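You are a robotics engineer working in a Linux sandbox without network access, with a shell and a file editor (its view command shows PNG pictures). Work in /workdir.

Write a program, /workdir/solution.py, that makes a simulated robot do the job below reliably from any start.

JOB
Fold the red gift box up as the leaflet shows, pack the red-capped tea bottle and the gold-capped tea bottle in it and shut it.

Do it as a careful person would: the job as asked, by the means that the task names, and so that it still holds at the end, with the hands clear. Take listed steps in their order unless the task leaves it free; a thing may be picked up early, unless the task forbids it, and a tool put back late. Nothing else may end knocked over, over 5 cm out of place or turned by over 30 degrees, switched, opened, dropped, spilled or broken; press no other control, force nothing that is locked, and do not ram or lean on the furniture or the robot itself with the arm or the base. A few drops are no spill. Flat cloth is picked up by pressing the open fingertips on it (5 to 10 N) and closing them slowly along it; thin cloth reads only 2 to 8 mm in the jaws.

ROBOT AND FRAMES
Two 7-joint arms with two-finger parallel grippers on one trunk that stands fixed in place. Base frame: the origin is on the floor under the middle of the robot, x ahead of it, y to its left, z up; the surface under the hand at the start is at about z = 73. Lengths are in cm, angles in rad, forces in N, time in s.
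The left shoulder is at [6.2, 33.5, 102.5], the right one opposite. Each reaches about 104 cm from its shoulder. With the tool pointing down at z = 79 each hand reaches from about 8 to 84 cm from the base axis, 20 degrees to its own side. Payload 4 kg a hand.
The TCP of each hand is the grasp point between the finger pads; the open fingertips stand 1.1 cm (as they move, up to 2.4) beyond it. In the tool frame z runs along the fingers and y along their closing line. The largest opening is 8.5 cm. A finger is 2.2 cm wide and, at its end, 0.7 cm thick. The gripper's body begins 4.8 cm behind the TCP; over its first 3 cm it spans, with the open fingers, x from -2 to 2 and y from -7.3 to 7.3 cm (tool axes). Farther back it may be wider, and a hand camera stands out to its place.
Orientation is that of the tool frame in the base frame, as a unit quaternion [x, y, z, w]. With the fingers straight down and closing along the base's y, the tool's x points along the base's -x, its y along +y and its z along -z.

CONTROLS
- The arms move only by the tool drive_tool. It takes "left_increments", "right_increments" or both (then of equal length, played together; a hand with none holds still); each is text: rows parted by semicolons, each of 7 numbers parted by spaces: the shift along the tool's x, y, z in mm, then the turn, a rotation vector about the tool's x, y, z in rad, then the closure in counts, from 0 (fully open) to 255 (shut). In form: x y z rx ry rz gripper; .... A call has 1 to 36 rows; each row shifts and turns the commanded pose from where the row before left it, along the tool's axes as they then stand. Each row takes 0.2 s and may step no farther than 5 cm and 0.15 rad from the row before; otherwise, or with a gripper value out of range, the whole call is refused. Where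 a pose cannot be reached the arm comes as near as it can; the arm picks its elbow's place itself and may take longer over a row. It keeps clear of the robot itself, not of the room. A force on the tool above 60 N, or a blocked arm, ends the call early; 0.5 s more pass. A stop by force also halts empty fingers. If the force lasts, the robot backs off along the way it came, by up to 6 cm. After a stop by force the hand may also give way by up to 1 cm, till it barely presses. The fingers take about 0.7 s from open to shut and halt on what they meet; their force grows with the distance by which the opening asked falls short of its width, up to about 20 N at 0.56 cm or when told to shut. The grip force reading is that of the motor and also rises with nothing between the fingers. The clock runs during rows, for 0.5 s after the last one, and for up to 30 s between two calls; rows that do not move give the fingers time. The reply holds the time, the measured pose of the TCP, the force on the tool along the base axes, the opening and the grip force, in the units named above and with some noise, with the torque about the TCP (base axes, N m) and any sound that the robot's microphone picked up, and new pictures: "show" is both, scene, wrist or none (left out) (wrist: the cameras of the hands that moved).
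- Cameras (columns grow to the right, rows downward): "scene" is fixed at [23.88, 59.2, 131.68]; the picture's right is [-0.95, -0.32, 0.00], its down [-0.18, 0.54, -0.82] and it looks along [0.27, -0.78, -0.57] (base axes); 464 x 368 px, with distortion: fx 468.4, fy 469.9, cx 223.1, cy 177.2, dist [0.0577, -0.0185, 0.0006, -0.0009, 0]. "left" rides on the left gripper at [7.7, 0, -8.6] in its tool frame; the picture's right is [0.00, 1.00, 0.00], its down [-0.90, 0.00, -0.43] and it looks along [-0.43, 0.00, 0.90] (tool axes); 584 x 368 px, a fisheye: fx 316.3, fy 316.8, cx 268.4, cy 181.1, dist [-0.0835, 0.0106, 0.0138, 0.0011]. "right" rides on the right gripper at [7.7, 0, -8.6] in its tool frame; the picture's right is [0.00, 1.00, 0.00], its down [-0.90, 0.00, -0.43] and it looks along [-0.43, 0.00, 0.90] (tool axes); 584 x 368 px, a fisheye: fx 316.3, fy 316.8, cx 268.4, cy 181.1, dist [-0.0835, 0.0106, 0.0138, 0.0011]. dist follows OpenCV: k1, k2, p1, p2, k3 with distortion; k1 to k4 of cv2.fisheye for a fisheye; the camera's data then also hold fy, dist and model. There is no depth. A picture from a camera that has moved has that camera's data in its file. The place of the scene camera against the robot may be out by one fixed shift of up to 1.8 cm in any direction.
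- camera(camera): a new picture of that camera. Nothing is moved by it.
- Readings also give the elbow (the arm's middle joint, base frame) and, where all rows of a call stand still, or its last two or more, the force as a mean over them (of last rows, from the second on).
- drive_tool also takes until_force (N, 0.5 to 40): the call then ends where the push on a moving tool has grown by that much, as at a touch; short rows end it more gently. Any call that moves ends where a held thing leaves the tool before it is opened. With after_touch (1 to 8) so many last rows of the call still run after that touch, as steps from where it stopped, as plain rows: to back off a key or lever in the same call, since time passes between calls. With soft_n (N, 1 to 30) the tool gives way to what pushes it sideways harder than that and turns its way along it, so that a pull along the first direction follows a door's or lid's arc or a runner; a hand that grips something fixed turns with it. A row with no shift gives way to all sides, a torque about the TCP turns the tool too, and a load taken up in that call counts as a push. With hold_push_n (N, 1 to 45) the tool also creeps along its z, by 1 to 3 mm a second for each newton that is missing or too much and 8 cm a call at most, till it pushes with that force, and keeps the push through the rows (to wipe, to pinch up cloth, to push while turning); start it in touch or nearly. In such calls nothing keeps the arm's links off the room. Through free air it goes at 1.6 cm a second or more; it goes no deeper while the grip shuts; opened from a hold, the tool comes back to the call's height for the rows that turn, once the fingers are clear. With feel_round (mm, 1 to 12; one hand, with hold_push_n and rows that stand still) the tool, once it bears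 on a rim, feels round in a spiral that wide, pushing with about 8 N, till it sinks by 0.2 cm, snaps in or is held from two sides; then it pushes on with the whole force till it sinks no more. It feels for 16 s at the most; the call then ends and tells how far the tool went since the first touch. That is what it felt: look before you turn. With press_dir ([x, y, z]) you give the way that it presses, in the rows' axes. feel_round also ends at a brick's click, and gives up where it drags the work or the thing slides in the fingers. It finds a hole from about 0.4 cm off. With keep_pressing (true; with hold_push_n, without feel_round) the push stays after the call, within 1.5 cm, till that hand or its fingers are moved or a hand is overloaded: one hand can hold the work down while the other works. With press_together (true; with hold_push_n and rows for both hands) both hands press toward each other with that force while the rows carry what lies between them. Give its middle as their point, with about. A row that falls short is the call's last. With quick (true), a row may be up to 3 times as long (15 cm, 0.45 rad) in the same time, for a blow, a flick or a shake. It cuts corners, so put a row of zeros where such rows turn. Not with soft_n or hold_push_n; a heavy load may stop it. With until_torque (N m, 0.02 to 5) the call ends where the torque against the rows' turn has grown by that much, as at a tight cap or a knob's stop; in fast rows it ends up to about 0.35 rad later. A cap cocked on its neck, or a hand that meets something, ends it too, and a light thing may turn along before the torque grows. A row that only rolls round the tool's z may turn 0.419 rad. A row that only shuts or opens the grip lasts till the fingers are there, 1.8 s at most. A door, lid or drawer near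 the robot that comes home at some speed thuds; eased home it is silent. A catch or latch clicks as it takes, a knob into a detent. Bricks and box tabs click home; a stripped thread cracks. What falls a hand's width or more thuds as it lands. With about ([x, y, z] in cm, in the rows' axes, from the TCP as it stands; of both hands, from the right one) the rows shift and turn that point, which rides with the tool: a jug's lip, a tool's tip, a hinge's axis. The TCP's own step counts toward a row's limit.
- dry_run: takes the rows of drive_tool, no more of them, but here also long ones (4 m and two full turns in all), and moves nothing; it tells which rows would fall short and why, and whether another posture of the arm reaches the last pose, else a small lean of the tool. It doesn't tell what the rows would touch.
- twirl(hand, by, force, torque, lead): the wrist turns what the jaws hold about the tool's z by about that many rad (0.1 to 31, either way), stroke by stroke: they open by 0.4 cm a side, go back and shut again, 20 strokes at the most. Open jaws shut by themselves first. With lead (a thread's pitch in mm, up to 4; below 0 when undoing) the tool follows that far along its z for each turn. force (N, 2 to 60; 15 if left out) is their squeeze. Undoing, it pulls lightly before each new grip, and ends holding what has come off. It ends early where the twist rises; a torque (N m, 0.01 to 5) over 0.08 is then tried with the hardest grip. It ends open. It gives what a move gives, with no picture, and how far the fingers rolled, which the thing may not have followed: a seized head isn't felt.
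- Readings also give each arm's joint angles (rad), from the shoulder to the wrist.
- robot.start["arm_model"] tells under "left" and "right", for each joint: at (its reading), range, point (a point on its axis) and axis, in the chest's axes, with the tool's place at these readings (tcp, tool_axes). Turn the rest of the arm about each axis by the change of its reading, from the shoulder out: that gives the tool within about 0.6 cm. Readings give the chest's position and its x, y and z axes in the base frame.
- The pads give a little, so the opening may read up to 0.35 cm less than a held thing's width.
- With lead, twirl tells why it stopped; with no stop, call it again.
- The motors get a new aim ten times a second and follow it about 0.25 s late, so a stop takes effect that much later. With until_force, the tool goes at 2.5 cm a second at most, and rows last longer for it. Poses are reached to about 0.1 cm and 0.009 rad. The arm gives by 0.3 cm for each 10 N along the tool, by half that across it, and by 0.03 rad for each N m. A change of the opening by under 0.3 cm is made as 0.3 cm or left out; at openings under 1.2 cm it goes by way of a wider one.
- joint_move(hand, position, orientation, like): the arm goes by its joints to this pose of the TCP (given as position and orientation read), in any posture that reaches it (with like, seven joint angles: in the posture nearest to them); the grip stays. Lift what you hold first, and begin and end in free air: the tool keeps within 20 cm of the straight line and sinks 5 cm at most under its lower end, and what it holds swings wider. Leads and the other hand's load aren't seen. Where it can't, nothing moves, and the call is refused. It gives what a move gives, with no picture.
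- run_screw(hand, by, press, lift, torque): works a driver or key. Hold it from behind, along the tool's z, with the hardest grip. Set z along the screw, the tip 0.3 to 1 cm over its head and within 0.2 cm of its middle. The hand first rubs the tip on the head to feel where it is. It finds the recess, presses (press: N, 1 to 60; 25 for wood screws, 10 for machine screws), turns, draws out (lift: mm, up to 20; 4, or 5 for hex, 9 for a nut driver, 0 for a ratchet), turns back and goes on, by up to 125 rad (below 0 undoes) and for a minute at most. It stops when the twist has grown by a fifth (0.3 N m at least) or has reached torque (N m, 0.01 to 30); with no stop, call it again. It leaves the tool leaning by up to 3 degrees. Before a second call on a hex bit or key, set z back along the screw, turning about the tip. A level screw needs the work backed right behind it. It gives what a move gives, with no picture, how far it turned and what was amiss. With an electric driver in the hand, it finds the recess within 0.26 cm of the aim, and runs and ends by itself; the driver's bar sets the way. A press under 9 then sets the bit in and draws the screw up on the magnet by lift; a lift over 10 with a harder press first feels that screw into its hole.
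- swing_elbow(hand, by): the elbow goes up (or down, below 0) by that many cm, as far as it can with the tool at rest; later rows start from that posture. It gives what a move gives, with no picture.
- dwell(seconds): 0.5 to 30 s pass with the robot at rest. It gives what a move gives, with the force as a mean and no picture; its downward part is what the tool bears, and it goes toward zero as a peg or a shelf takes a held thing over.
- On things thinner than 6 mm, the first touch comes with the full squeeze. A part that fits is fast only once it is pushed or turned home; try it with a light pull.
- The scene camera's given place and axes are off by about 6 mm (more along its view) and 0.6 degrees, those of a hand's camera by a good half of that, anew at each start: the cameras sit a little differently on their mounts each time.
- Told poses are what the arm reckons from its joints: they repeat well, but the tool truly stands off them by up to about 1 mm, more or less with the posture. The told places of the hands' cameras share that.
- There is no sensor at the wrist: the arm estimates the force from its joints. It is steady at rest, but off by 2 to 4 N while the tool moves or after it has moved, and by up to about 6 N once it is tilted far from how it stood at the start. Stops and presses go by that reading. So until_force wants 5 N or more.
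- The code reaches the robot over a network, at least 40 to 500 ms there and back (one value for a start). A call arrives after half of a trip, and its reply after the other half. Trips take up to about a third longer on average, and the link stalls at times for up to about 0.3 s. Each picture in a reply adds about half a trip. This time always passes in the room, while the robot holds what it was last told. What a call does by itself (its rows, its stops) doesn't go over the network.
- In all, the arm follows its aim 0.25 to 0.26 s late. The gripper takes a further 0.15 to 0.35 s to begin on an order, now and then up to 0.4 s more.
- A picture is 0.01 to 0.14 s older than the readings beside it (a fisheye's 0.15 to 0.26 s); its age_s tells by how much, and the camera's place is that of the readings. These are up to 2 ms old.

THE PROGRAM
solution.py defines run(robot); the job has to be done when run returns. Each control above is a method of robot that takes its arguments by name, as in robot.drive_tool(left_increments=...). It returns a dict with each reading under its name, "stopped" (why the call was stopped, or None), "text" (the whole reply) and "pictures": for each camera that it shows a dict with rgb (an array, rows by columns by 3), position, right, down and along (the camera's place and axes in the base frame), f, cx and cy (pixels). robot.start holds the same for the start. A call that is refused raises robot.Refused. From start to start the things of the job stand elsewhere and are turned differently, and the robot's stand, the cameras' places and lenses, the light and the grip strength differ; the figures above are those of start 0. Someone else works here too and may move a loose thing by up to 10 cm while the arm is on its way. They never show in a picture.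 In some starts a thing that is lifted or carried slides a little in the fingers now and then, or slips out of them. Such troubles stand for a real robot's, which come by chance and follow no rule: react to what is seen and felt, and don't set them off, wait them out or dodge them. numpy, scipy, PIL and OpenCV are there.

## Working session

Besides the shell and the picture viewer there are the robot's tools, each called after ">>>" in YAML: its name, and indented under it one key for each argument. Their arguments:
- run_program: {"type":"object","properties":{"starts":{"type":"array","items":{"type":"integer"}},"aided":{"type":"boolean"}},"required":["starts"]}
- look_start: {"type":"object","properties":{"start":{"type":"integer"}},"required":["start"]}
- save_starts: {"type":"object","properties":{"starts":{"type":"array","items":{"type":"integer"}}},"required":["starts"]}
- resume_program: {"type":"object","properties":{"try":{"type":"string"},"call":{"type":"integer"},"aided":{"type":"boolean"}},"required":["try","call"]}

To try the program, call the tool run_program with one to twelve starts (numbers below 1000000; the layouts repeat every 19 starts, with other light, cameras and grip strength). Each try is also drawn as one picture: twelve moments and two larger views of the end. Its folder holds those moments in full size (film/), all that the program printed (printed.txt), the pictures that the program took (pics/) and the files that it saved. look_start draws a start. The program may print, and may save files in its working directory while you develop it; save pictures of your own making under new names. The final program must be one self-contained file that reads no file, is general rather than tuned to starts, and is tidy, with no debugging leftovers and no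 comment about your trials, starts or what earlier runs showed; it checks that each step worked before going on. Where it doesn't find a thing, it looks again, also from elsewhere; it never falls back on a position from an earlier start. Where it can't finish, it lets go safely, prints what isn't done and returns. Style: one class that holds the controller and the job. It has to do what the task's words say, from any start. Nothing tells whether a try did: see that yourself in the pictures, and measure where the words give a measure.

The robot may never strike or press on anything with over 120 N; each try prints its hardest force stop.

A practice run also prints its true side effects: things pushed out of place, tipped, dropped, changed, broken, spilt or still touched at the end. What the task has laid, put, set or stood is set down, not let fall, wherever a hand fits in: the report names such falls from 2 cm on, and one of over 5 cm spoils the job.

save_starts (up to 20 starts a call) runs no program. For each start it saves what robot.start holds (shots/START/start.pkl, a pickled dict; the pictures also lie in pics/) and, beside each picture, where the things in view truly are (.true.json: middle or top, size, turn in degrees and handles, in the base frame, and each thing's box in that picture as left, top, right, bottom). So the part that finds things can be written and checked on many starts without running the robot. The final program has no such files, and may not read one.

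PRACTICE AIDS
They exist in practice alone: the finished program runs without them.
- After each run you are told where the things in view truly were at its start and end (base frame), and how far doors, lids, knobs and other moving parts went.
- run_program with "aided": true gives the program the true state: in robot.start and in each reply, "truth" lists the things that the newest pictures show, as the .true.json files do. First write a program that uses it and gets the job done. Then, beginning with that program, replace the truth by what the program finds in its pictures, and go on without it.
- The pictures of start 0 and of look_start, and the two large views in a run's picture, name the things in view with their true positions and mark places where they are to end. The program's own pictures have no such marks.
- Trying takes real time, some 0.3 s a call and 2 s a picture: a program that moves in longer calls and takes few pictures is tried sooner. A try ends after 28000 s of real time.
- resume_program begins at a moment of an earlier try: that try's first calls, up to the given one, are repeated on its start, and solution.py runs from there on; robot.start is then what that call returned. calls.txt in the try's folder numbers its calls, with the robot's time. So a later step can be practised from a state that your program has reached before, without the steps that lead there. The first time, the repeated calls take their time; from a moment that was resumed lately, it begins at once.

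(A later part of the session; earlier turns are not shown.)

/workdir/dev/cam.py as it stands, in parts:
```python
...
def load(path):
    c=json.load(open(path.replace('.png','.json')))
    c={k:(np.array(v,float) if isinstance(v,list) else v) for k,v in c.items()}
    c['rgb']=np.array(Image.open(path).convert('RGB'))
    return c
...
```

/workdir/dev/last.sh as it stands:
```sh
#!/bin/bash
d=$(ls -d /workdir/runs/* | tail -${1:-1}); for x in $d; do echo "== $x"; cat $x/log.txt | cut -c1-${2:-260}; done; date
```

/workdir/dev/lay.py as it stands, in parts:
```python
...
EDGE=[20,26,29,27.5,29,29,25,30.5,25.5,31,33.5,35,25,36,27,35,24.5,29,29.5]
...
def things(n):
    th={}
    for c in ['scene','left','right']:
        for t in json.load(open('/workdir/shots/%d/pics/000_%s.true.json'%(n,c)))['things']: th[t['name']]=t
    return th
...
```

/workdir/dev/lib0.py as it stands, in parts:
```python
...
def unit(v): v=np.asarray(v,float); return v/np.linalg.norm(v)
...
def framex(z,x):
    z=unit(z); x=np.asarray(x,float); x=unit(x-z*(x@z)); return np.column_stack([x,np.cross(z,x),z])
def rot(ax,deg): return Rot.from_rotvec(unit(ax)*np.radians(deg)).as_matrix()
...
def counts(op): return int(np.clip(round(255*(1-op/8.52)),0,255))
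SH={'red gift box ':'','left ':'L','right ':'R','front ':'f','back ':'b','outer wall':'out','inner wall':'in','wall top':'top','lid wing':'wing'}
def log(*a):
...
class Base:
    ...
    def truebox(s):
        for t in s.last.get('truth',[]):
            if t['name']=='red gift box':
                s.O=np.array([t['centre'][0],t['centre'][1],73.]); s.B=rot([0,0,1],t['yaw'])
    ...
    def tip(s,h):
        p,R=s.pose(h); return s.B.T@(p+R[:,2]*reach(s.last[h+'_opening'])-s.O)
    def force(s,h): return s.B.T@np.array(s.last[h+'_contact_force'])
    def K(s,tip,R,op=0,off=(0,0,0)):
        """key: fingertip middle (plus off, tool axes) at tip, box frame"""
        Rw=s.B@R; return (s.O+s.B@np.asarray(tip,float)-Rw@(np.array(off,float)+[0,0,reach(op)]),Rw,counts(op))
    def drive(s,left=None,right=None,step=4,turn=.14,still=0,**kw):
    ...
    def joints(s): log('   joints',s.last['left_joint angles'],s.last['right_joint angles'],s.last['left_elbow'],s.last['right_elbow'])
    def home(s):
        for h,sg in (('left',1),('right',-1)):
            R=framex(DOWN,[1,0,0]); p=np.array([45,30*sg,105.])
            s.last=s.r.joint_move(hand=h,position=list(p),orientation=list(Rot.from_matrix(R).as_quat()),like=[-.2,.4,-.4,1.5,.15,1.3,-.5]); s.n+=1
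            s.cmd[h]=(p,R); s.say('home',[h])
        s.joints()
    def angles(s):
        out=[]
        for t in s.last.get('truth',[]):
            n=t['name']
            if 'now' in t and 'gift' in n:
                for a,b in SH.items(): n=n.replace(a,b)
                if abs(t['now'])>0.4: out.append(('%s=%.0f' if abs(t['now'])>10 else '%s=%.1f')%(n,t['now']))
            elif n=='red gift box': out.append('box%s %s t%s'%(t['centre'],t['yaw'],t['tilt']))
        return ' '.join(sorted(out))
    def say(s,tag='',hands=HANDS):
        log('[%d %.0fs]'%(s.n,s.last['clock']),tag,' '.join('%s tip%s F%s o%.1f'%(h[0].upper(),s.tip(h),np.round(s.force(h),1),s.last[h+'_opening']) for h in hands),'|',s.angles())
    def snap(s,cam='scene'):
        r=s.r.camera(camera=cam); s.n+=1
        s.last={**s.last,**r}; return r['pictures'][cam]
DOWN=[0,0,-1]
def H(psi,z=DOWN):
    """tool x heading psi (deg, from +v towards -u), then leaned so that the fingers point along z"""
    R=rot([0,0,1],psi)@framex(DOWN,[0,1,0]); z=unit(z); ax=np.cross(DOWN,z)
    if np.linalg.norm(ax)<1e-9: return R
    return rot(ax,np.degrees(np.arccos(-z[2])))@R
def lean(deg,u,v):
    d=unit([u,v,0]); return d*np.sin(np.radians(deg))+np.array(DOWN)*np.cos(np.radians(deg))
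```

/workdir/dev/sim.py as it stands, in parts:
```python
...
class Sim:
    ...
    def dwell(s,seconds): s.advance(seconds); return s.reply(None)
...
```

View /workdir/start0/pics/000_scene.png

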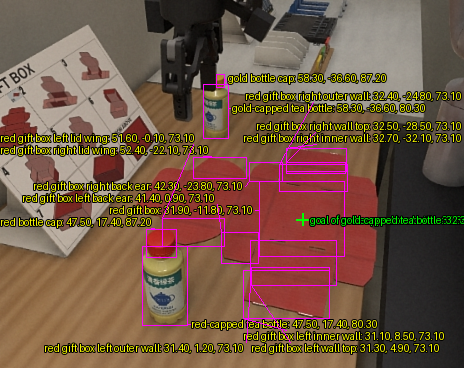

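```bash
cd /workdir; cat dev/lay.py dev/cam.py dev/mont.py; ls pics shots/2 shots/2/pics runs/020_start2; python3 -c "
import sys; sys.path.insert(0,'dev')
from lay import *
for n in range(19):
    t=things(n); b=t['red gift box']
    print(n,EDGE[n],b['centre'],b['yaw'],t['red-capped tea bottle']['centre'][:2],t['gold-capped tea bottle']['centre'][:2])
"
```

```text
import json,numpy as np,cv2
from PIL import Image
EDGE=[20,26,29,27.5,29,29,25,30.5,25.5,31,33.5,35,25,36,27,35,24.5,29,29.5]
half=[(0,-13.35),(13.3,-13.2),(15.5,-11.6),(15.5,-6.9),(16.3,-6.75),(23.55,-6.1),(23.55,6.1),(16.3,6.75),(15.5,6.9),(15.5,11.6),(13.3,13),(8.5,13.4),(10,14.1),(12.4,16.4),(14.1,19.2),(14.1,23.8),(8.5,25.9),(7.95,31.2),(6.6,32.5),(0,32.5)]
OUT=np.array(half+[(-a,b) for a,b in half[::-1]])
def things(n):
    th={}
    for c in ['scene','left','right']:
        for t in json.load(open('/workdir/shots/%d/pics/000_%s.true.json'%(n,c)))['things']: th[t['name']]=t
    return th
if __name__=='__main__':
    ims=[]
    for n in range(19):
        th=things(n); im=np.full((230,300,3),255,np.uint8); k=2.2
        P=lambda x,y:(int(150-y*k),int(225-x*k))
        cv2.line(im,P(EDGE[n],70),P(EDGE[n],-70),(120,80,0),1); cv2.rectangle(im,P(0,30),P(16,-30),(150,150,150),-1)
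        b=th['red gift box']; a=np.radians(b['yaw']); R=np.array([[np.cos(a),-np.sin(a)],[np.sin(a),np.cos(a)]])
        cv2.fillPoly(im,[np.array([P(*p) for p in OUT@R.T+b['centre'][:2]])],(220,90,90))
        for nm,t in th.items():
            if 'gift' in nm or 'cap'==nm[-3:] or 'centre' not in t or 'size' not in t: continue
            a=np.radians(t['yaw']); R=np.array([[np.cos(a),-np.sin(a)],[np.sin(a),np.cos(a)]]); s=np.array(t['size'][:2])/2
            cv2.fillPoly(im,[np.array([P(*p) for p in (np.array([[1,1],[1,-1],[-1,-1],[-1,1]])*s)@R.T+t['centre'][:2]])],(0,160,0) if 'tea bottle' in nm else (0,0,200))
        cv2.putText(im,str(n),(3,15),0,.6,(0,0,0),1); cv2.rectangle(im,(0,0),(299,229),(0,0,0),1); ims.append(im)
        print(n,EDGE[n],b['centre'][:2],b['yaw'],th['red-capped tea bottle']['centre'][:2],th['gold-capped tea bottle']['centre'][:2],[ (k,t['centre'][:2]) for k,t in th.items() if 'leaf' in k or 'stand' in k])
    ims.append(ims[0]*0); Image.fromarray(np.vstack([np.hstack(ims[i:i+5]) for i in range(0,20,5)])).save('/workdir/pics/lay.png')
import numpy as np, cv2, json, pickle
from PIL import Image
def load(path):
    c=json.load(open(path.replace('.png','.json')))
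    c={k:(np.array(v,float) if isinstance(v,list) else v) for k,v in c.items()}
    c['rgb']=np.array(Image.open(path).convert('RGB'))
    return c
def project(c,P):
    P=np.asarray(P,float); d=P-c['position']
    x=d@c['right']; y=d@c['down']; z=d@c['along']
    k=c['dist']
    if c['model']=='fisheye':
        r=np.hypot(x,y); th=np.arctan2(r,z); t2=th*th
        td=th*(1+t2*(k[0]+t2*(k[1]+t2*(k[2]+t2*k[3]))))
        s=td/np.maximum(r,1e-9); u=x*s; v=y*s
    else:
        z=np.maximum(z,1e-3); a=x/z;b=y/z;r2=a*a+b*b; g=1+r2*(k[0]+r2*(k[1]+r2*k[4]))
        u=a*g+2*k[2]*a*b+k[3]*(r2+2*a*a); v=b*g+k[2]*(r2+2*b*b)+2*k[3]*a*b
    return np.stack([c['cx']+c['f']*u,c['cy']+c['fy']*v],-1)
def ray(c,uv):
    uv=np.asarray(uv,float).reshape(-1,1,2)
    K=np.array([[c['f'],0,c['cx']],[0,c['fy'],c['cy']],[0,0,1]])
    if c['model']=='fisheye': n=cv2.fisheye.undistortPoints(uv,K,np.array(c['dist'],float))
    else: n=cv2.undistortPoints(uv,K,np.array(c['dist'],float))
    n=n.reshape(-1,2)
    d=n[:,:1]*c['right']+n[:,1:]*c['down']+c['along']
    return d/np.linalg.norm(d,axis=1,keepdims=True)
def onz(c,uv,z):
    d=ray(c,uv); t=(z-c['position'][2])/d[:,2]
    return c['position']+d*t[:,None]
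def ortho(c,o,ex,ey,w,h,res):
    """image whose columns run along ex and rows along ey, centred on o"""
    a=(np.arange(int(w*res))+.5)/res-w/2; b=(np.arange(int(h*res))+.5)/res-h/2
    P=np.asarray(o,float)+a[None,:,None]*np.asarray(ex,float)+b[:,None,None]*np.asarray(ey,float)
    uv=project(c,P).astype(np.float32)
    return cv2.remap(c['rgb'],uv[...,0],uv[...,1],cv2.INTER_CUBIC)
import sys
from PIL import Image, ImageDraw
out,cols,scale=sys.argv[1],int(sys.argv[2]),float(sys.argv[3])
fs=sys.argv[4:]
ims=[Image.open(f).convert('RGB') for f in fs]
ims=[i.resize((int(i.width*scale),int(i.height*scale)),Image.BICUBIC) for i in ims]
w=max(i.width for i in ims);h=max(i.height for i in ims)
W=Image.new('RGB',(w*cols,h*((len(ims)+cols-1)//cols)))
d=ImageDraw.Draw(W)
for k,i in enumerate(ims):
    W.paste(i,((k%cols)*w,(k//cols)*h)); d.text(((k%cols)*w+3,(k//cols)*h+2),fs[k].split('/')[-1],fill=(0,255,255))
W.save(out)
pics:
lay.png
m1.png
m2.png
m_left.png
m_right.png
s.png

runs/020_start2:
calls.txt
film
film.png
log.txt
pics
printed.txt
solution.py

shots/2:
pics
start.pkl

shots/2/pics:
000_left.json
000_left.png
000_left.true.json
000_right.json
000_right.png
000_right.true.json
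000_scene.json
000_scene.png
000_scene.true.json
0 20 [31.9, -11.8, 73.1] -88.0 [47.5, 17.4] [58.3, -36.6]
1 26 [48.9, 3.2, 73.1] -178.0 [57.6, 35.8] [52.3, -40.4]
2 29 [46.3, 5.5, 73.1] -88.0 [64.8, 30.3] [43.6, -25.8]
3 27.5 [44.4, 3.2, 73.1] -121.0 [58.1, 43.1] [65.6, -23.6]
4 29 [49.6, -1.2, 73.1] -45.0 [39.3, 37.4] [48.9, -31.0]
5 29 [44.6, -0.3, 73.1] -62.0 [37.5, 29.9] [44.8, -33.6]
6 25 [38.4, -10.1, 73.1] -91.0 [50.7, 30.4] [49.0, -41.9]
7 30.5 [44.2, 6.6, 73.1] -89.0 [60.7, 25.6] [71.3, -30.5]
8 25.5 [40.4, 4.7, 73.1] -124.0 [49.7, 31.6] [38.1, -32.8]
9 31 [42.7, 0.8, 73.1] -85.0 [49.4, 37.6] [70.6, -25.3]
10 33.5 [50.4, 1.8, 73.1] -123.0 [41.1, 30.9] [62.4, -30.9]
11 35 [49.8, -4.0, 73.1] -116.0 [54.5, 37.9] [73.8, -32.0]
12 25 [41.5, 5.2, 73.1] -87.0 [52.2, 29.7] [59.8, -26.5]
13 36 [51.6, -1.8, 73.1] -124.0 [73.8, 23.2] [68.3, -30.6]
14 27 [49.0, 5.0, 73.1] 148.0 [53.8, 32.3] [36.7, -30.5]
15 35 [49.3, -1.0, 73.1] -120.0 [52.1, 32.2] [56.6, -32.2]
16 24.5 [40.5, -5.6, 73.1] -78.0 [35.8, 27.6] [52.8, -43.7]
17 29 [42.8, -6.0, 73.1] -62.0 [42.8, 32.6] [54.8, -36.3]
18 29.5 [43.7, 0.8, 73.1] -102.0 [46.2, 36.8] [38.7, -36.0]
```

```bash
cd /workdir; cat dev/kin.py; python3 -c "
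import pickle
st=pickle.load(open('shots/5/start.pkl','rb'))
for h in ('left','right'):
    m=st['arm_model'][h]; print(type(m), m.keys() if isinstance(m,dict) else '')
    for j in m['joints']: print(j)
"; grep -h "joints allow" -r runs/*/printed.txt | head -3; nproc
```

```text
import numpy as np
from scipy.spatial.transform import Rotation as Rot
def rv2m(a,t):
    x,y,z=a; c,s=np.cos(t),np.sin(t); C=1-c
    return np.array([[c+x*x*C,x*y*C-z*s,x*z*C+y*s],[y*x*C+z*s,c+y*y*C,y*z*C-x*s],[z*x*C-y*s,z*y*C+x*s,c+z*z*C]])
class Arm:
    def __init__(s,start,h):
        m=start['arm_model'][h]; C=np.array(start['chest axes'],float).T; c=np.array(start['chest position'],float)
        s.at=np.array(m['at']); s.rng=np.array(m['range']); s.pt=np.array(m['point'])@C.T+c
        s.ax=np.array(m['axis'])@C.T; s.ax/=np.linalg.norm(s.ax,axis=1,keepdims=True)
        s.tcp=C@np.array(m['tcp'])+c; s.R=Rot.from_matrix(C@np.array(m['tool_axes']).T).as_matrix()
    def fk(s,q):
        R=np.eye(3); t=np.zeros(3); P=[];A=[]
        for i in range(7):
            P.append(R@s.pt[i]+t); A.append(R@s.ax[i])
            M=rv2m(s.ax[i],q[i]-s.at[i]); t=t+R@(s.pt[i]-M@s.pt[i]); R=R@M
        return R@s.tcp+t,R@s.R,np.array(P),np.array(A)
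    def ik(s,p,R,q0,pref=None,it=60,k=.1):
        q=np.array(q0,float)
        for _ in range(it):
            a,Ra,P,A=s.fk(q); e=np.r_[(p-a)/20,Rot.from_matrix(R@Ra.T).as_rotvec()]
            J=np.vstack([np.cross(A,a-P).T/20,A.T]); Ji=J.T@np.linalg.inv(J@J.T+1e-3*np.eye(6))
            d=Ji@e
            if pref is not None: d+=(np.eye(7)-np.linalg.pinv(J)@J)@(pref-q)*k
            d*=min(1,.3/max(1e-9,np.abs(d).max())); q=np.clip(q+d,s.rng[:,0],s.rng[:,1])
            if np.abs(d).max()<1e-4: break
        a,Ra,P,A=s.fk(q)
        return q,np.linalg.norm(p-a)+20*Rot.from_matrix(R@Ra.T).magnitude()
<class 'dict'> dict_keys(['at', 'range', 'point', 'axis', 'slides', 'tcp', 'tool_axes'])
right joints allow a turn about the tool's z of: [0.175, -6.283]
right joints allow a turn about the tool's z of: [0.349, -6.283]
right joints allow a turn about the tool's z of: [0.0, -6.283]
2Traceback (most recent call last):
  File "<string>", line 6, in <module>
    for j in m['joints']: print(j)
             ~^^^^^^^^^^
KeyError: 'joints'
```

```bash
cd /workdir; python3 -c "
import pickle,numpy as np
np.set_printoptions(precision=2,suppress=True,linewidth=200)
st=pickle.load(open('shots/5/start.pkl','rb'))
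for h in ('left','right'):
    m=st['arm_model'][h]; print(h,m['range'],m['at'],np.array(m['point']).tolist())
print([k for k in st])
"; cat runs/020_start2/printed.txt | head; cat runs/020_start2/calls.txt | head -5
```

```text
left [[-3.05433, 3.05433], [-2.19911, 2.19911], [-3.05433, 3.05433], [0.03491, 2.53073], [-3.05433, 3.05433], [-2.04204, 2.04204], [-3.05433, 3.05433]] [-0.1131, 0.51225, -0.6826, 1.42646, 0.32533, 1.31703, 2.55377] [[6.0, 33.0, -12.84], [5.94, 33.53, 0.0], [16.11, 35.33, 18.34], [26.07, 35.96, 36.87], [42.57, 24.25, 31.84], [51.09, 18.54, 29.18], [51.08, 18.53, 12.43]]
right [[-3.05433, 3.05433], [-2.19911, 2.19911], [-3.05433, 3.05433], [0.03491, 2.53073], [-3.05433, 3.05433], [-2.04204, 2.04204], [-3.05433, 3.05433]] [-0.37594, 0.70546, -0.94544, 1.36764, 0.5681, 1.35123, 2.56686] [[6.0, -33.0, -12.84], [5.8, -33.5, 0.0], [18.26, -39.1, 16.02], [30.72, -43.62, 32.37], [47.56, -32.07, 28.16], [56.23, -26.44, 25.85], [56.21, -26.42, 9.1]]
['stopped', 'text', 'clock', 'left_position', 'left_orientation', 'left_contact_force', 'left_wrist_torque', 'left_opening', 'left_finger_force', 'left_joint angles', 'left_elbow', 'right_position', 'right_orientation', 'right_contact_force', 'right_wrist_torque', 'right_opening', 'right_finger_force', 'right_joint angles', 'right_elbow', 'chest position', 'chest axes', 'pictures', 'arm_model']
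1 6.8 s joint_move
2 15.6 s joint_move
3 19.2 s drive_tool
4 21.9 s drive_tool
5 24.4 s drive_tool
```

```bash
cd /workdir; cat > dev/job.py <<'EOF'
MID=.14
X,Y,Z=np.eye(3)
SIDE={1:'right',-1:'left'}
def hinge(P,pivot,axis,deg):
    """fold the point P[0] and the directions P[1:]"""
    M=rot(axis,deg); P=np.array(P,float)@M.T; P[0]+=np.array(pivot)-M@pivot; return P
def tips(op): return np.array([(a*1.1,b*(op/2+.72),0) for a in(-1,1) for b in(-1,1)]+[(a*.7,b*(op/2+1.3),-.55) for a in(-1,1) for b in(-1,1)])
def wrap(a): return (a+180)%360-180
def tilt(u,v):
    """direction of the fingers when the hand stands off by u, v for each cm of height"""
    return unit([-u,-v,-1])
class Job(Base):
    def shot(s,tag='',views=None):
        if type(s.r).__name__=='Sim': s.r.snap(tag,views)
    def wait(s,t): s.last=s.r.dwell(seconds=t); s.n+=1
    def look(s):
        s.snap('scene'); s.truebox()
    def yaw(s): return np.degrees(np.arctan2(s.B[1,0],s.B[0,0]))
    def touch(s,p,n,R,press=0):
        """shut fingertips against the face through p with outward normal n"""
        return s.K(p+n*(-(tips(0)@R.T@n).min()-press),R)
    def rest(s,h):
        g=1 if h=='right' else -1
        return (np.array([45,-30*g,105.]),framex(DOWN,[1,0,0]),255)
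    def up(s,h,z=22):
        p,R=s.cmd[h]; return (np.array([p[0],p[1],max(p[2],73+z)]),R,s.grip[h])
    def hold(s,h,at,R,op,push=1.1,via=()):
        low=-(tips(op)@R.T)[:,2].min()
        P=lambda z:s.K([*at,.28+low+z],R,op)
        s.drive(**{h:[*via,P(12),P(1.5)]},still=1); s.drive(**{h:P(-push)},step=.6,still=1); s.say('hold',[h])
        return P
    def prise(s,h,pivot,inward,radius,R,top,pre=1.3,nudge=.4,fade=None,rise=-MID):
        """raise a flap by its free edge"""
        pivot=np.array([*pivot,MID]); d=np.array([*inward,0.]); axis=np.cross(Z,d)
        def key(a,pre,dz=0):
            edge=pivot+rot(axis,a)@(-d*radius-Z*MID)
            return s.K(edge+d*(pre-1.1)+Z*dz,R)
        first=np.degrees(nudge/radius)
        s.drive(**{h:[key(0,-1.3,8),key(0,-1.3,1)]},still=1)
        if nudge:
            s.drive(**{h:[key(0,-1.2,.3),key(0,-1,-.15),key(0,pre-.3,-.12)]},step=.5,still=2); s.say('push')
            s.drive(**{h:key(first,pre-.3)},step=.3,still=2); s.say('nudge',[h])
            s.drive(**{h:key(first,-1)},step=1,still=1); s.say('off',[h])
        s.drive(**{h:[key(0,-1,-.15),key(0,pre,-.12)]},step=.5,still=2); s.say('push',[h])
        for lo,hi in ((0,top/4),(top/4,top/2),(top/2,top)):
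            s.drive(**{h:[key(a,pre if fade is None else np.interp(a,*fade)) for a in np.linspace(lo,hi,5)[1:]]},step=.4*max(1,radius/10),still=1); s.say('lift%d'%hi,[h])
    def front(s,g):
        w,h=SIDE[g],SIDE[-g]; Rh=H(0,lean(25,0,-1)); R=H(0); U=5*g
        s.drive(**{h:s.K([0,1.5,20],Rh,8.5),w:s.K([U+6*g,-16,22],R)})
        P=s.hold(h,(0,1.5),Rh,8.5)
        s.prise(w,(U,-6.7),(0,1),6.65,R,55); s.shot('55')
        key=lambda a:s.touch(*hinge([(U,-6.7-5,0),-Z],(0,-6.7,MID),-X,a),R,.2)
        s.drive(**{w:[key(a) for a in np.linspace(85,134,5)]},step=.7); s.wait(6); s.say('over',[w]); s.shot('over')
        s.drive(**{w:[key(110),key(80),s.K([U,-12,6],R),s.K([U+6*g,-13,20],R)]},step=2); s.drive(**{h:[P(2),P(20),s.rest(h)]}); s.say('front done')
    def carry(s,h,x,y,yaw):
        """slide the box by its front wall"""
        g=1 if h=='right' else -1; O0,y0=s.O.copy(),s.yaw(); turn=wrap(yaw-y0)
        psi=min((90,-90),key=lambda p:max(abs(wrap(y0+t+90+p-35*g)) for t in (0,turn)))
        R=H(psi,lean(8,0,1)); K=lambda r,op:s.K(hinge([(5*g,-6.7-r,MID)],(0,-6.7,MID),-X,82)[0],R,op)
        s.drive(**{h:[K(16,4),K(8,4),K(3,4)]},still=1); s.drive(**{h:K(3,0)}); s.say('grip',[h])
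        path=[]
        for t in np.linspace(0,1,9)[1:]:
            s.O=O0+t*(np.array([x,y,73])-O0); s.B=rot(Z,y0+t*turn); path.append(K(3,0))
        s.drive(**{h:path},step=1.5,turn=.06,still=1); s.say('moved',[h])
        s.drive(**{h:K(3,4)}); s.drive(**{h:K(16,4)}); s.look(); s.say('free',[h])
    def back(s,g):
        h,w=SIDE[g],SIDE[-g]; Rh=H(0,lean(45,-g,0)); R=H(0); U=2*g
        s.drive(**{w:s.K([U,30,14],R),h:s.K([18*g,-1,18],Rh)})
        P=s.hold(h,(14*g,-1),Rh,0)
        s.prise(w,(U,6.7),(0,-1),25.8,R,60,pre=1.0,nudge=.8,fade=([0,10,40,60],[1,.7,.6,.5])); s.shot('60')
        key=lambda a,r:s.touch(*hinge([(U,6.7+r,0),-Z],(0,6.7,MID),X,a),R,0)
        s.drive(**{w:[key(a,r) for a,r in ((75,24),(90,23),(105,23))]},step=1.5,still=1); s.say('105',[w]); s.shot('105')
        s.drive(**{w:[key(a,r) for a,r in ((118,20),(128,14),(135,9))]},step=1.5); s.wait(6); s.say('over',[w]); s.shot('over')
        s.drive(**{w:[key(a,r) for a,r in ((126,14),(116,20),(100,24),(80,24),(68,24))]},step=2.5); s.say('back',[w])
        s.drive(**{w:s.K([-22*g,20,30],R),h:[P(2),s.K([22*g,-1,18],Rh)]}); s.drive(**{w:s.rest(w)}); s.say('back done'); s.shot('done')
EOF
cat > dev/r.py <<'EOF'
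def run(robot):
    j=Job(robot); j.truebox(); j.home(); j.front(1); j.look(); j.carry('right',45,2,-55); j.back(1); j.look(); j.carry('right',50,0,-90); j.joints()
EOF
cat > dev/mk.sh <<'EOF'
#!/bin/bash
cd /workdir; cat dev/lib0.py dev/job.py dev/r.py > solution.py; python3 -m py_compile solution.py
EOF
chmod +x dev/mk.sh; dev/mk.sh
```

```text
(no output)
```

>>> run_program:
  starts: [5]
  aided: true

```text
start 5: the program ran to its end; ended at 131 s after 48 calls; force stops 0; side effects: none; picture: runs/021_start5/film.png
truly, at the start (base frame, cm): red gift box middle [44.6, -0.3, 73.1], turned -62.0 degrees; red-capped tea bottle middle [37.5, 29.9, 80.3], turned -120.0 degrees; red gift box inside top [45.0, -0.1, 73.3], turned -62.0 degrees; gold-capped tea bottle middle [44.8, -33.6, 80.3], turned 114.0 degrees; gold bottle cap middle [44.8, -33.6, 87.2], turned 114.0 degrees; red bottle cap middle [37.5, 29.9, 87.2], turned -120.0 degrees; red gift box right inner wall middle [54.2, -18.2, 73.1], turned to 0.0 degrees (shut 90.0, open 0.0); red gift box right wall top middle [52.5, -15.0, 73.1], turned to 0.0 degrees (shut 90.0, open 0.0); red gift box left back ear middle [47.5, 15.2, 73.1], turned to 0.0 degrees (shut 90.0, open 0.0); red gift box left lid wing middle [57.0, 18.9, 73.1], turned to 0.0 degrees (shut 90.0, open 0.0); red gift box right outer wall middle [50.8, -11.8, 73.1], turned to 0.0 degrees (shut 90.0, open 0.0); red gift box right front ear middle [41.7, -15.9, 73.1], turned to -0.0 degrees (shut 90.0, open 0.0); red gift box back wall middle [53.5, 4.4, 73.1], turned to -0.0 degrees (shut 90.0, open 0.0); red gift box lid middle [62.2, 9.1, 73.1], turned to -0.0 degrees (shut 90.0, open 0.0); red gift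 box left outer wall middle [38.4, 11.1, 73.1], turned to 0.0 degrees (shut 90.0, open 0.0); red gift box left wall top middle [36.7, 14.4, 73.1], turned to 0.0 degrees (shut 90.0, open 0.0)
truly, at the end (base frame, cm): red gift box middle [48.0, 1.5, 73.2], turned -77.0 degrees; red-capped tea bottle middle [37.5, 29.9, 80.3], turned -120.0 degrees; red gift box inside top [48.3, 1.6, 73.3], turned -77.0 degrees; gold-capped tea bottle middle [44.8, -33.6, 80.3], turned 114.0 degrees; red gift box front wall middle [40.6, -0.2, 76.4], turned to 75.1 degrees (shut 90.0, open 0.0); red gift box right front ear middle [43.5, -12.2, 76.3], turned to 0.0 degrees (shut 90.0, open 0.0); red bottle cap middle [37.5, 29.9, 87.2], turned -120.0 degrees; red gift box right outer wall middle [51.0, -11.1, 73.2], turned to -0.0 degrees (shut 90.0, open 0.0); red gift box left front ear middle [37.8, 11.8, 76.3], turned to 0.0 degrees (shut 90.0, open 0.0); red gift box right wall top middle [51.8, -14.7, 73.2], turned to 0.3 degrees (shut 90.0, open 0.0); red gift box right inner wall middle [52.6, -18.3, 73.2], turned to -0.0 degrees (shut 90.0, open 0.0); red gift box back wall middle [57.7, 3.8, 73.2], turned to -0.0 degrees (shut 90.0, open 0.0); red gift box left outer wall middle [44.9, 14.2, 73.2], turned to -0.0 degrees (shut 90.0, open 0.0); red gift box right back ear middle [60.5, -8.2, 73.2], turned to 0.3 degrees (shut 90.0, open 0.0); red gift box left wall top middle [44.1, 17.7, 73.2], turned to 0.0 degrees (shut 90.0, open 0.0); red gift box left back ear middle [54.8, 15.8, 73.2], turned to 0.0 degrees (shut 90.0, open 0.0)
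truly, parts that move: red gift box right inner wall turns from 90 (shut) to 0 (open) degrees: 0 at the start, 0 to 0 on the way, -0 at the end; red gift box right wall top turns from 90 (shut) to 0 (open) degrees: 0 at the start, 0 to 0.3 on the way, 0.3 at the end; red gift box left back ear turns from 90 (shut) to 0 (open) degrees: 0 at the start, 0 to 0 on the way, 0 at the end; red gift box left lid wing turns from 90 (shut) to 0 (open) degrees: 0 at the start, 0 to 0 on the way, 0 at the end; red gift box right outer wall turns from 90 (shut) to 0 (open) degrees: 0 at the start, 0 to 0.8 on the way, -0 at the end; red gift box right front ear turns from 90 (shut) to 0 (open) degrees: -0 at the start, -0 to -0 on the way, 0 at the end; red gift box back wall turns from 90 (shut) to 0 (open) degrees: -0 at the start, -0 to 7.4 on the way, -0 at the end; red gift box lid turns from 90 (shut) to 0 (open) degrees: -0 at the start, -0 to 9.2 on the way, 0 at the end
```

```bash
/workdir/dev/last.sh
```

```text
== /workdir/runs/021_start5
[1 9s] home L tip[-26.57  14.63  30.93] F[ 0.4 -1.9  0.1] o8.5 | box[44.6, -0.3, 73.1] -62.0 t0
[2 18s] home R tip[ 26.43 -13.58  30.91] F[1.7 1.8 1.1] o8.5 | box[44.6, -0.3, 73.1] -62.0 t0
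   joints [-0.421, 0.264, -0.641, 1.595, 0.162, 1.333, -0.239] [-0.393, 0.258, -0.6, 1.597, 0.148, 1.332, -0.23] [15.42, 37.91, 143.19] [15.3, -37.6, 143.3]
[5 24s] hold L tip[-0.01  1.51  0.71] F[-5.5 -3.6 21.8] o8.6 | box[44.6, -0.3, 73.1] -62.0 t0
[7 30s] push L tip[0.12 1.81 0.68] F[-2.  -0.2 18.6] o8.6 R tip[  5.1  -14.01  -0.04] F[ 1.2 -9.3  7.2] o0.0 | box[45.0, -0.3, 73.1] -61.0 t0
[8 31s] nudge R tip[  5.13 -14.01   0.18] F[ 1.1 -7.4 -0.4] o0.0 | box[45.0, -0.3, 73.1] -61.0 t0 fwall=2.0
[9 32s] off R tip[  5.03 -15.42   0.4 ] F[0.5 1.1 0.9] o0.0 | box[45.1, -0.3, 73.1] -61.0 t0 fwall=1.0
[10 34s] push R tip[  5.05 -13.99  -0.03] F[  1.  -13.8   9.7] o0.0 | box[45.1, -0.3, 73.1] -61.0 t0 fwall=1.0
[11 36s] lift13 R tip[  5.16 -13.51   1.35] F[-0.1 -8.1 -1.2] o0.0 | box[45.3, -0.2, 73.1] -60.0 t0 fwall=13
[12 38s] lift27 R tip[  5.14 -13.     2.92] F[ 1.  -7.7 -0.5] o0.0 | box[45.3, -0.2, 73.1] -60.0 t0 fwall=27
[13 40s] lift55 R tip[  5.08 -10.74   5.54] F[ 0.6 -6.8  3.1] o0.0 | box[45.3, -0.2, 73.1] -60.0 t0 fwall=57
[15 50s] over R tip[ 5.02 -3.79  4.19] F[-0.2 -2.6  1.3] o0.0 | box[45.3, -0.2, 73.1] -60.0 t0 fwall=129
[17 57s] front done L tip[-26.45  14.54  29.56] F[ 0.1 -2.2  0. ] o0.0 R tip[ 11.05 -12.89  20.01] F[-0.2 -0.1  0.6] o0.0 | box[45.2, -0.2, 73.2] -60.0 t0 fwall=75
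[20 63s] grip R tip[ 5.03 -6.93  3.15] F[-0.1  1.1  2.9] o0.3 | box[45.4, -0.1, 73.2] -60.0 t0 fwall=82
[21 65s] moved R tip[ 4.99 -6.96  3.14] F[0.5 1.1 1.2] o0.3 | box[45.1, 2.1, 73.2] -55.0 t0 fwall=82
[24 69s] free R tip[ 5.05 -9.03 16.03] F[0.7 0.6 0.5] o4.0 | box[45.1, 2.1, 73.2] -55.0 t0 fwall=75
[27 76s] hold R tip[14.04 -0.96  0.61] F[ 1.7 -3.  18.1] o0.0 | box[45.1, 2.1, 73.2] -55.0 t0 fwall=75
[29 80s] push L tip[ 1.66 33.56 -0.02] F[-2.2  5.9  1.2] o0.0 R tip[14.02 -0.96  0.61] F[ 1.9 -2.8 18.4] o0.0 | box[45.0, 2.0, 73.2] -54.0 t0 fwall=75
[30 82s] nudge L tip[ 1.68 33.54  0.95] F[-4.   6.5 -0.3] o0.0 | box[45.0, 2.0, 73.2] -54.0 t0 bwall=0.9 fwall=75 lid=1.6
[31 84s] off L tip[ 2.03 34.6   0.82] F[ 0.4 -1.5  1.3] o0.0 | box[45.0, 2.0, 73.2] -54.0 t0 fwall=75
[32 86s] push L tip[ 1.62 33.36 -0.  ] F[-3.5  9.4  1.7] o0.0 | box[44.8, 1.9, 73.2] -54.0 t0 fwall=75
[33 89s] lift15 L tip[ 1.76 32.45  6.73] F[-1.8  2.6 -0.2] o0.0 | Rout=0.8 box[44.8, 1.9, 73.3] -54.0 t1 bwall=7.4 fwall=75 lid=9.2 tuck flap=2.8
[34 91s] lift30 L tip[ 2.04 29.56 12.97] F[-0.8 -2.6  0.7] o0.0 | box[44.8, 1.9, 73.2] -54.0 t0 fwall=75
[35 95s] lift60 L tip[ 2.08 20.33 22.4 ] F[-1.2 -1.7  0. ] o0.0 | box[44.8, 1.9, 73.2] -54.0 t0 fwall=75
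[36 99s] 105 L tip[ 2.04  1.87 22.71] F[-0.4 -2.2 -0.7] o0.0 | box[44.8, 1.9, 73.2] -54.0 t0 fwall=75
[38 109s] over L tip[2.01 1.04 7.23] F[-0.7 -0.5 -0.1] o0.0 | box[44.8, 1.9, 73.2] -54.0 t0 fwall=75
[39 112s] back L tip[ 1.99 16.78 22.02] F[ 0.5 -2.6  0.6] o0.0 | box[44.8, 1.9, 73.2] -54.0 t0 fwall=75
[41 118s] back done L tip[-22.96  15.97  29.61] F[-0.4 -3.   0.2] o0.0 R tip[22.   -0.89 17.92] F[0.1 0.5 0.3] o0.0 | box[44.8, 1.9, 73.2] -54.0 t0 fwall=75
[44 124s] grip R tip[ 5.03 -7.03  3.15] F[-0.2  0.4  1.5] o0.3 | box[44.9, 1.9, 73.2] -54.0 t0 fwall=82
[45 128s] moved R tip[ 5.03 -7.74  3.15] F[ 3.  -9.3  7. ] o0.8 | box[48.0, 1.5, 73.1] -77.0 t0 fwall=84
[48 131s] free R tip[ 4.72 -8.15 16.  ] F[-0.2  1.3  1. ] o4.0 | box[48.0, 1.5, 73.2] -77.0 t0 fwall=75
   joints [-0.365, 0.258, -0.569, 1.59, 0.143, 1.339, -0.225] [0.157, 0.565, -0.869, 1.799, 0.663, 0.976, 0.255] [15.5, 37.29, 143.19] [27.99, -30.29, 138.28]
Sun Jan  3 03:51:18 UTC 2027
```

```bash
cd /workdir; python3 - <<'EOF'
s=open('dev/job.py').read()
s=s.replace("def hold(s,h,at,R,op,push=1.1,via=()):","def hold(s,h,at,R,op,push=1.6,via=()):")
s=s.replace("pre=1.0,nudge=.8,fade=([0,10,40,60],[1,.7,.6,.5]))","pre=1.0,nudge=0,fade=([0,15,30,45,60],[1,1.1,1.5,2.2,3]))")
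s=s.replace("for lo,hi in ((0,top/4),(top/4,top/2),(top/2,top)):","for lo,hi in ((0,top/4),(top/4,top*3/8),(top*3/8,top/2),(top/2,top*3/4),(top*3/4,top)):")
open('dev/job.py','w').write(s)
s=open('dev/lib0.py').read()
s=s.replace("out.append('box%s %s t%s'%(t['centre'],t['yaw'],t['tilt']))","out.append('@%.1f,%.1f,%.0f%s'%(*t['centre'][:2],t['yaw'],' t%.0f'%t['tilt'] if t['tilt']>.5 else ''))")
s=s.replace("""' '.join('%s tip%s F%s o%.1f'%(h[0].upper(),s.tip(h),np.round(s.force(h),1),s.last[h+'_opening']) for h in hands)""","""' '.join('%s(%.1f %.1f %.1f) F(%.0f %.0f %.0f)%s'%(h[0].upper(),*s.tip(h),*s.force(h),' o%.1f'%s.last[h+'_opening'] if .1<s.last[h+'_opening']<8.3 else '') for h in hands)""")
s=s.replace("'lid wing':'wing'}","'lid wing':'wing',' flap':''}")
open('dev/lib0.py','w').write(s)
EOF
cat > dev/r.py <<'EOF'
def run(robot):
    j=Job(robot); j.look(); j.back(1); j.look(); j.carry('right',50,0,-90); j.joints()
EOF
dev/mk.sh
```

```text
(no output)
```

>>> resume_program:
  try: "021_start5"
  call: 24
  aided: true

```text
start 5: the program ran to its end; ended at 125 s after 24 calls; force stops 0; side effects: none; picture: runs/022_start5/film.png
truly, at the start (base frame, cm): red gift box middle [44.6, -0.3, 73.1], turned -62.0 degrees; red-capped tea bottle middle [37.5, 29.9, 80.3], turned -120.0 degrees; red gift box inside top [45.0, -0.1, 73.3], turned -62.0 degrees; gold-capped tea bottle middle [44.8, -33.6, 80.3], turned 114.0 degrees; gold bottle cap middle [44.8, -33.6, 87.2], turned 114.0 degrees; red bottle cap middle [37.5, 29.9, 87.2], turned -120.0 degrees; red gift box right inner wall middle [54.2, -18.2, 73.1], turned to 0.0 degrees (shut 90.0, open 0.0); red gift box right wall top middle [52.5, -15.0, 73.1], turned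 to 0.0 degrees (shut 90.0, open 0.0); red gift box left back ear middle [47.5, 15.2, 73.1], turned to 0.0 degrees (shut 90.0, open 0.0); red gift box left lid wing middle [57.0, 18.9, 73.1], turned to 0.0 degrees (shut 90.0, open 0.0); red gift box right outer wall middle [50.8, -11.8, 73.1], turned to 0.0 degrees (shut 90.0, open 0.0); red gift box right front ear middle [41.7, -15.9, 73.1], turned to -0.0 degrees (shut 90.0, open 0.0); red gift box back wall middle [53.5, 4.4, 73.1], turned to -0.0 degrees (shut 90.0, open 0.0); red gift box lid middle [62.2, 9.1, 73.1], turned to -0.0 degrees (shut 90.0, open 0.0); red gift box left outer wall middle [38.4, 11.1, 73.1], turned to 0.0 degrees (shut 90.0, open 0.0); red gift box left wall top middle [36.7, 14.4, 73.1], turned to 0.0 degrees (shut 90.0, open 0.0)
truly, at the end (base frame, cm): red gift box middle [47.9, 1.4, 73.2], turned -78.0 degrees; red-capped tea bottle middle [37.5, 29.9, 80.3], turned -120.0 degrees; red gift box inside top [48.3, 1.5, 73.3], turned -78.0 degrees; gold-capped tea bottle middle [44.8, -33.6, 80.3], turned 114.0 degrees; red gift box front wall middle [40.6, -0.2, 76.4], turned to 75.1 degrees (shut 90.0, open 0.0); red gift box right front ear middle [43.2, -12.3, 76.3], turned to 0.0 degrees (shut 90.0, open 0.0); red bottle cap middle [37.5, 29.9, 87.2], turned -120.0 degrees; red gift box right outer wall middle [50.7, -11.3, 73.2], turned to 0.3 degrees (shut 90.0, open 0.0); red gift box left front ear middle [37.9, 11.8, 76.3], turned to 0.0 degrees (shut 90.0, open 0.0); red gift box right wall top middle [51.5, -14.9, 73.2], turned to 0.4 degrees (shut 90.0, open 0.0); red gift box right inner wall middle [52.3, -18.4, 73.2], turned to -0.0 degrees (shut 90.0, open 0.0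); red gift box back wall middle [57.8, 3.6, 73.2], turned to -0.0 degrees (shut 90.0, open 0.0); red gift box left outer wall middle [45.1, 14.1, 73.2], turned to 0.0 degrees (shut 90.0, open 0.0); red gift box right back ear middle [60.3, -8.5, 73.2], turned to 0.3 degrees (shut 90.0, open 0.0); red gift box left wall top middle [44.3, 17.7, 73.2], turned to -0.0 degrees (shut 90.0, open 0.0); red gift box left back ear middle [55.0, 15.6, 73.2], turned to 0.0 degrees (shut 90.0, open 0.0)
truly, parts that move: red gift box right inner wall turns from 90 (shut) to 0 (open) degrees: 0 at the start, 0 to 0 on the way, -0 at the end; red gift box right wall top turns from 90 (shut) to 0 (open) degrees: 0 at the start, 0 to 0.4 on the way, 0.4 at the end; red gift box left back ear turns from 90 (shut) to 0 (open) degrees: 0 at the start, 0 to 0 on the way, 0 at the end; red gift box left lid wing turns from 90 (shut) to 0 (open) degrees: 0 at the start, -0.1 to 0 on the way, -0 at the end; red gift box right outer wall turns from 90 (shut) to 0 (open) degrees: 0 at the start, 0 to 0.3 on the way, 0.3 at the end; red gift box right front ear turns from 90 (shut) to 0 (open) degrees: -0 at the start, -0 to -0 on the way, 0 at the end; red gift box back wall turns from 90 (shut) to 0 (open) degrees: -0 at the start, -0 to 6.6 on the way, -0 at the end; red gift box lid turns from 90 (shut) to 0 (open) degrees: -0 at the start, -0 to 11 on the way, 0 at the end
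```

```bash
/workdir/dev/last.sh
```

```text
== /workdir/runs/022_start5
[4 76s] hold R(13.9 -1.1 0.6) F(1 -7 28) | @45.1,2.1,-55 fwall=75
[6 80s] push L(1.6 33.6 0.3) F(-2 7 1) | @45.0,2.0,-54 fwall=75 lid=0.6
[7 83s] lift15 L(1.6 32.4 7.1) F(-2 7 4) | @45.0,2.0,-54 bwall=6.6 fwall=75 lid=11 tuck=4.6
[8 85s] lift22 L(1.9 30.5 10.0) F(1 -3 1) | @45.0,2.0,-54 fwall=75
[9 86s] lift30 L(2.0 28.8 13.1) F(0 -1 0) | @45.0,2.0,-54 fwall=75
[10 89s] lift45 L(1.9 24.0 18.4) F(-0 -1 -0) | @45.0,2.0,-54 fwall=75
[11 91s] lift60 L(1.9 17.9 22.5) F(-1 -3 2) | @45.0,2.0,-54 fwall=75
[12 95s] 105 L(1.9 1.9 22.8) F(0 -0 0) | @45.0,2.0,-54 fwall=75
[14 104s] over L(1.9 1.1 7.2) F(0 0 -0) | @45.0,2.0,-54 fwall=75
[15 108s] back L(1.9 16.9 22.0) F(-1 -1 -1) | @45.0,2.0,-54 fwall=75
[17 113s] back done L(-23.0 16.0 29.7) F(-0 -2 1) R(21.9 -1.0 17.9) F(1 1 1) | @45.0,2.0,-54 fwall=75
[20 118s] grip R(4.9 -7.1 3.1) F(-1 -0 2) o0.3 | @45.0,2.0,-54 fwall=82
[21 122s] moved R(4.9 -7.9 3.1) F(3 -10 6) o0.7 | @47.9,1.4,-78 fwall=84
[24 125s] free R(4.7 -8.1 16.0) F(1 1 -1) o4.0 | @47.9,1.4,-78 fwall=75
   joints [-0.377, 0.248, -0.579, 1.6, 0.145, 1.328, -0.223] [0.154, 0.567, -0.876, 1.803, 0.663, 0.972, 0.258] [15.1, 37.29, 143.4] [28.03, -30.38, 138.21]
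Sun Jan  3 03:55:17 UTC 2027
```

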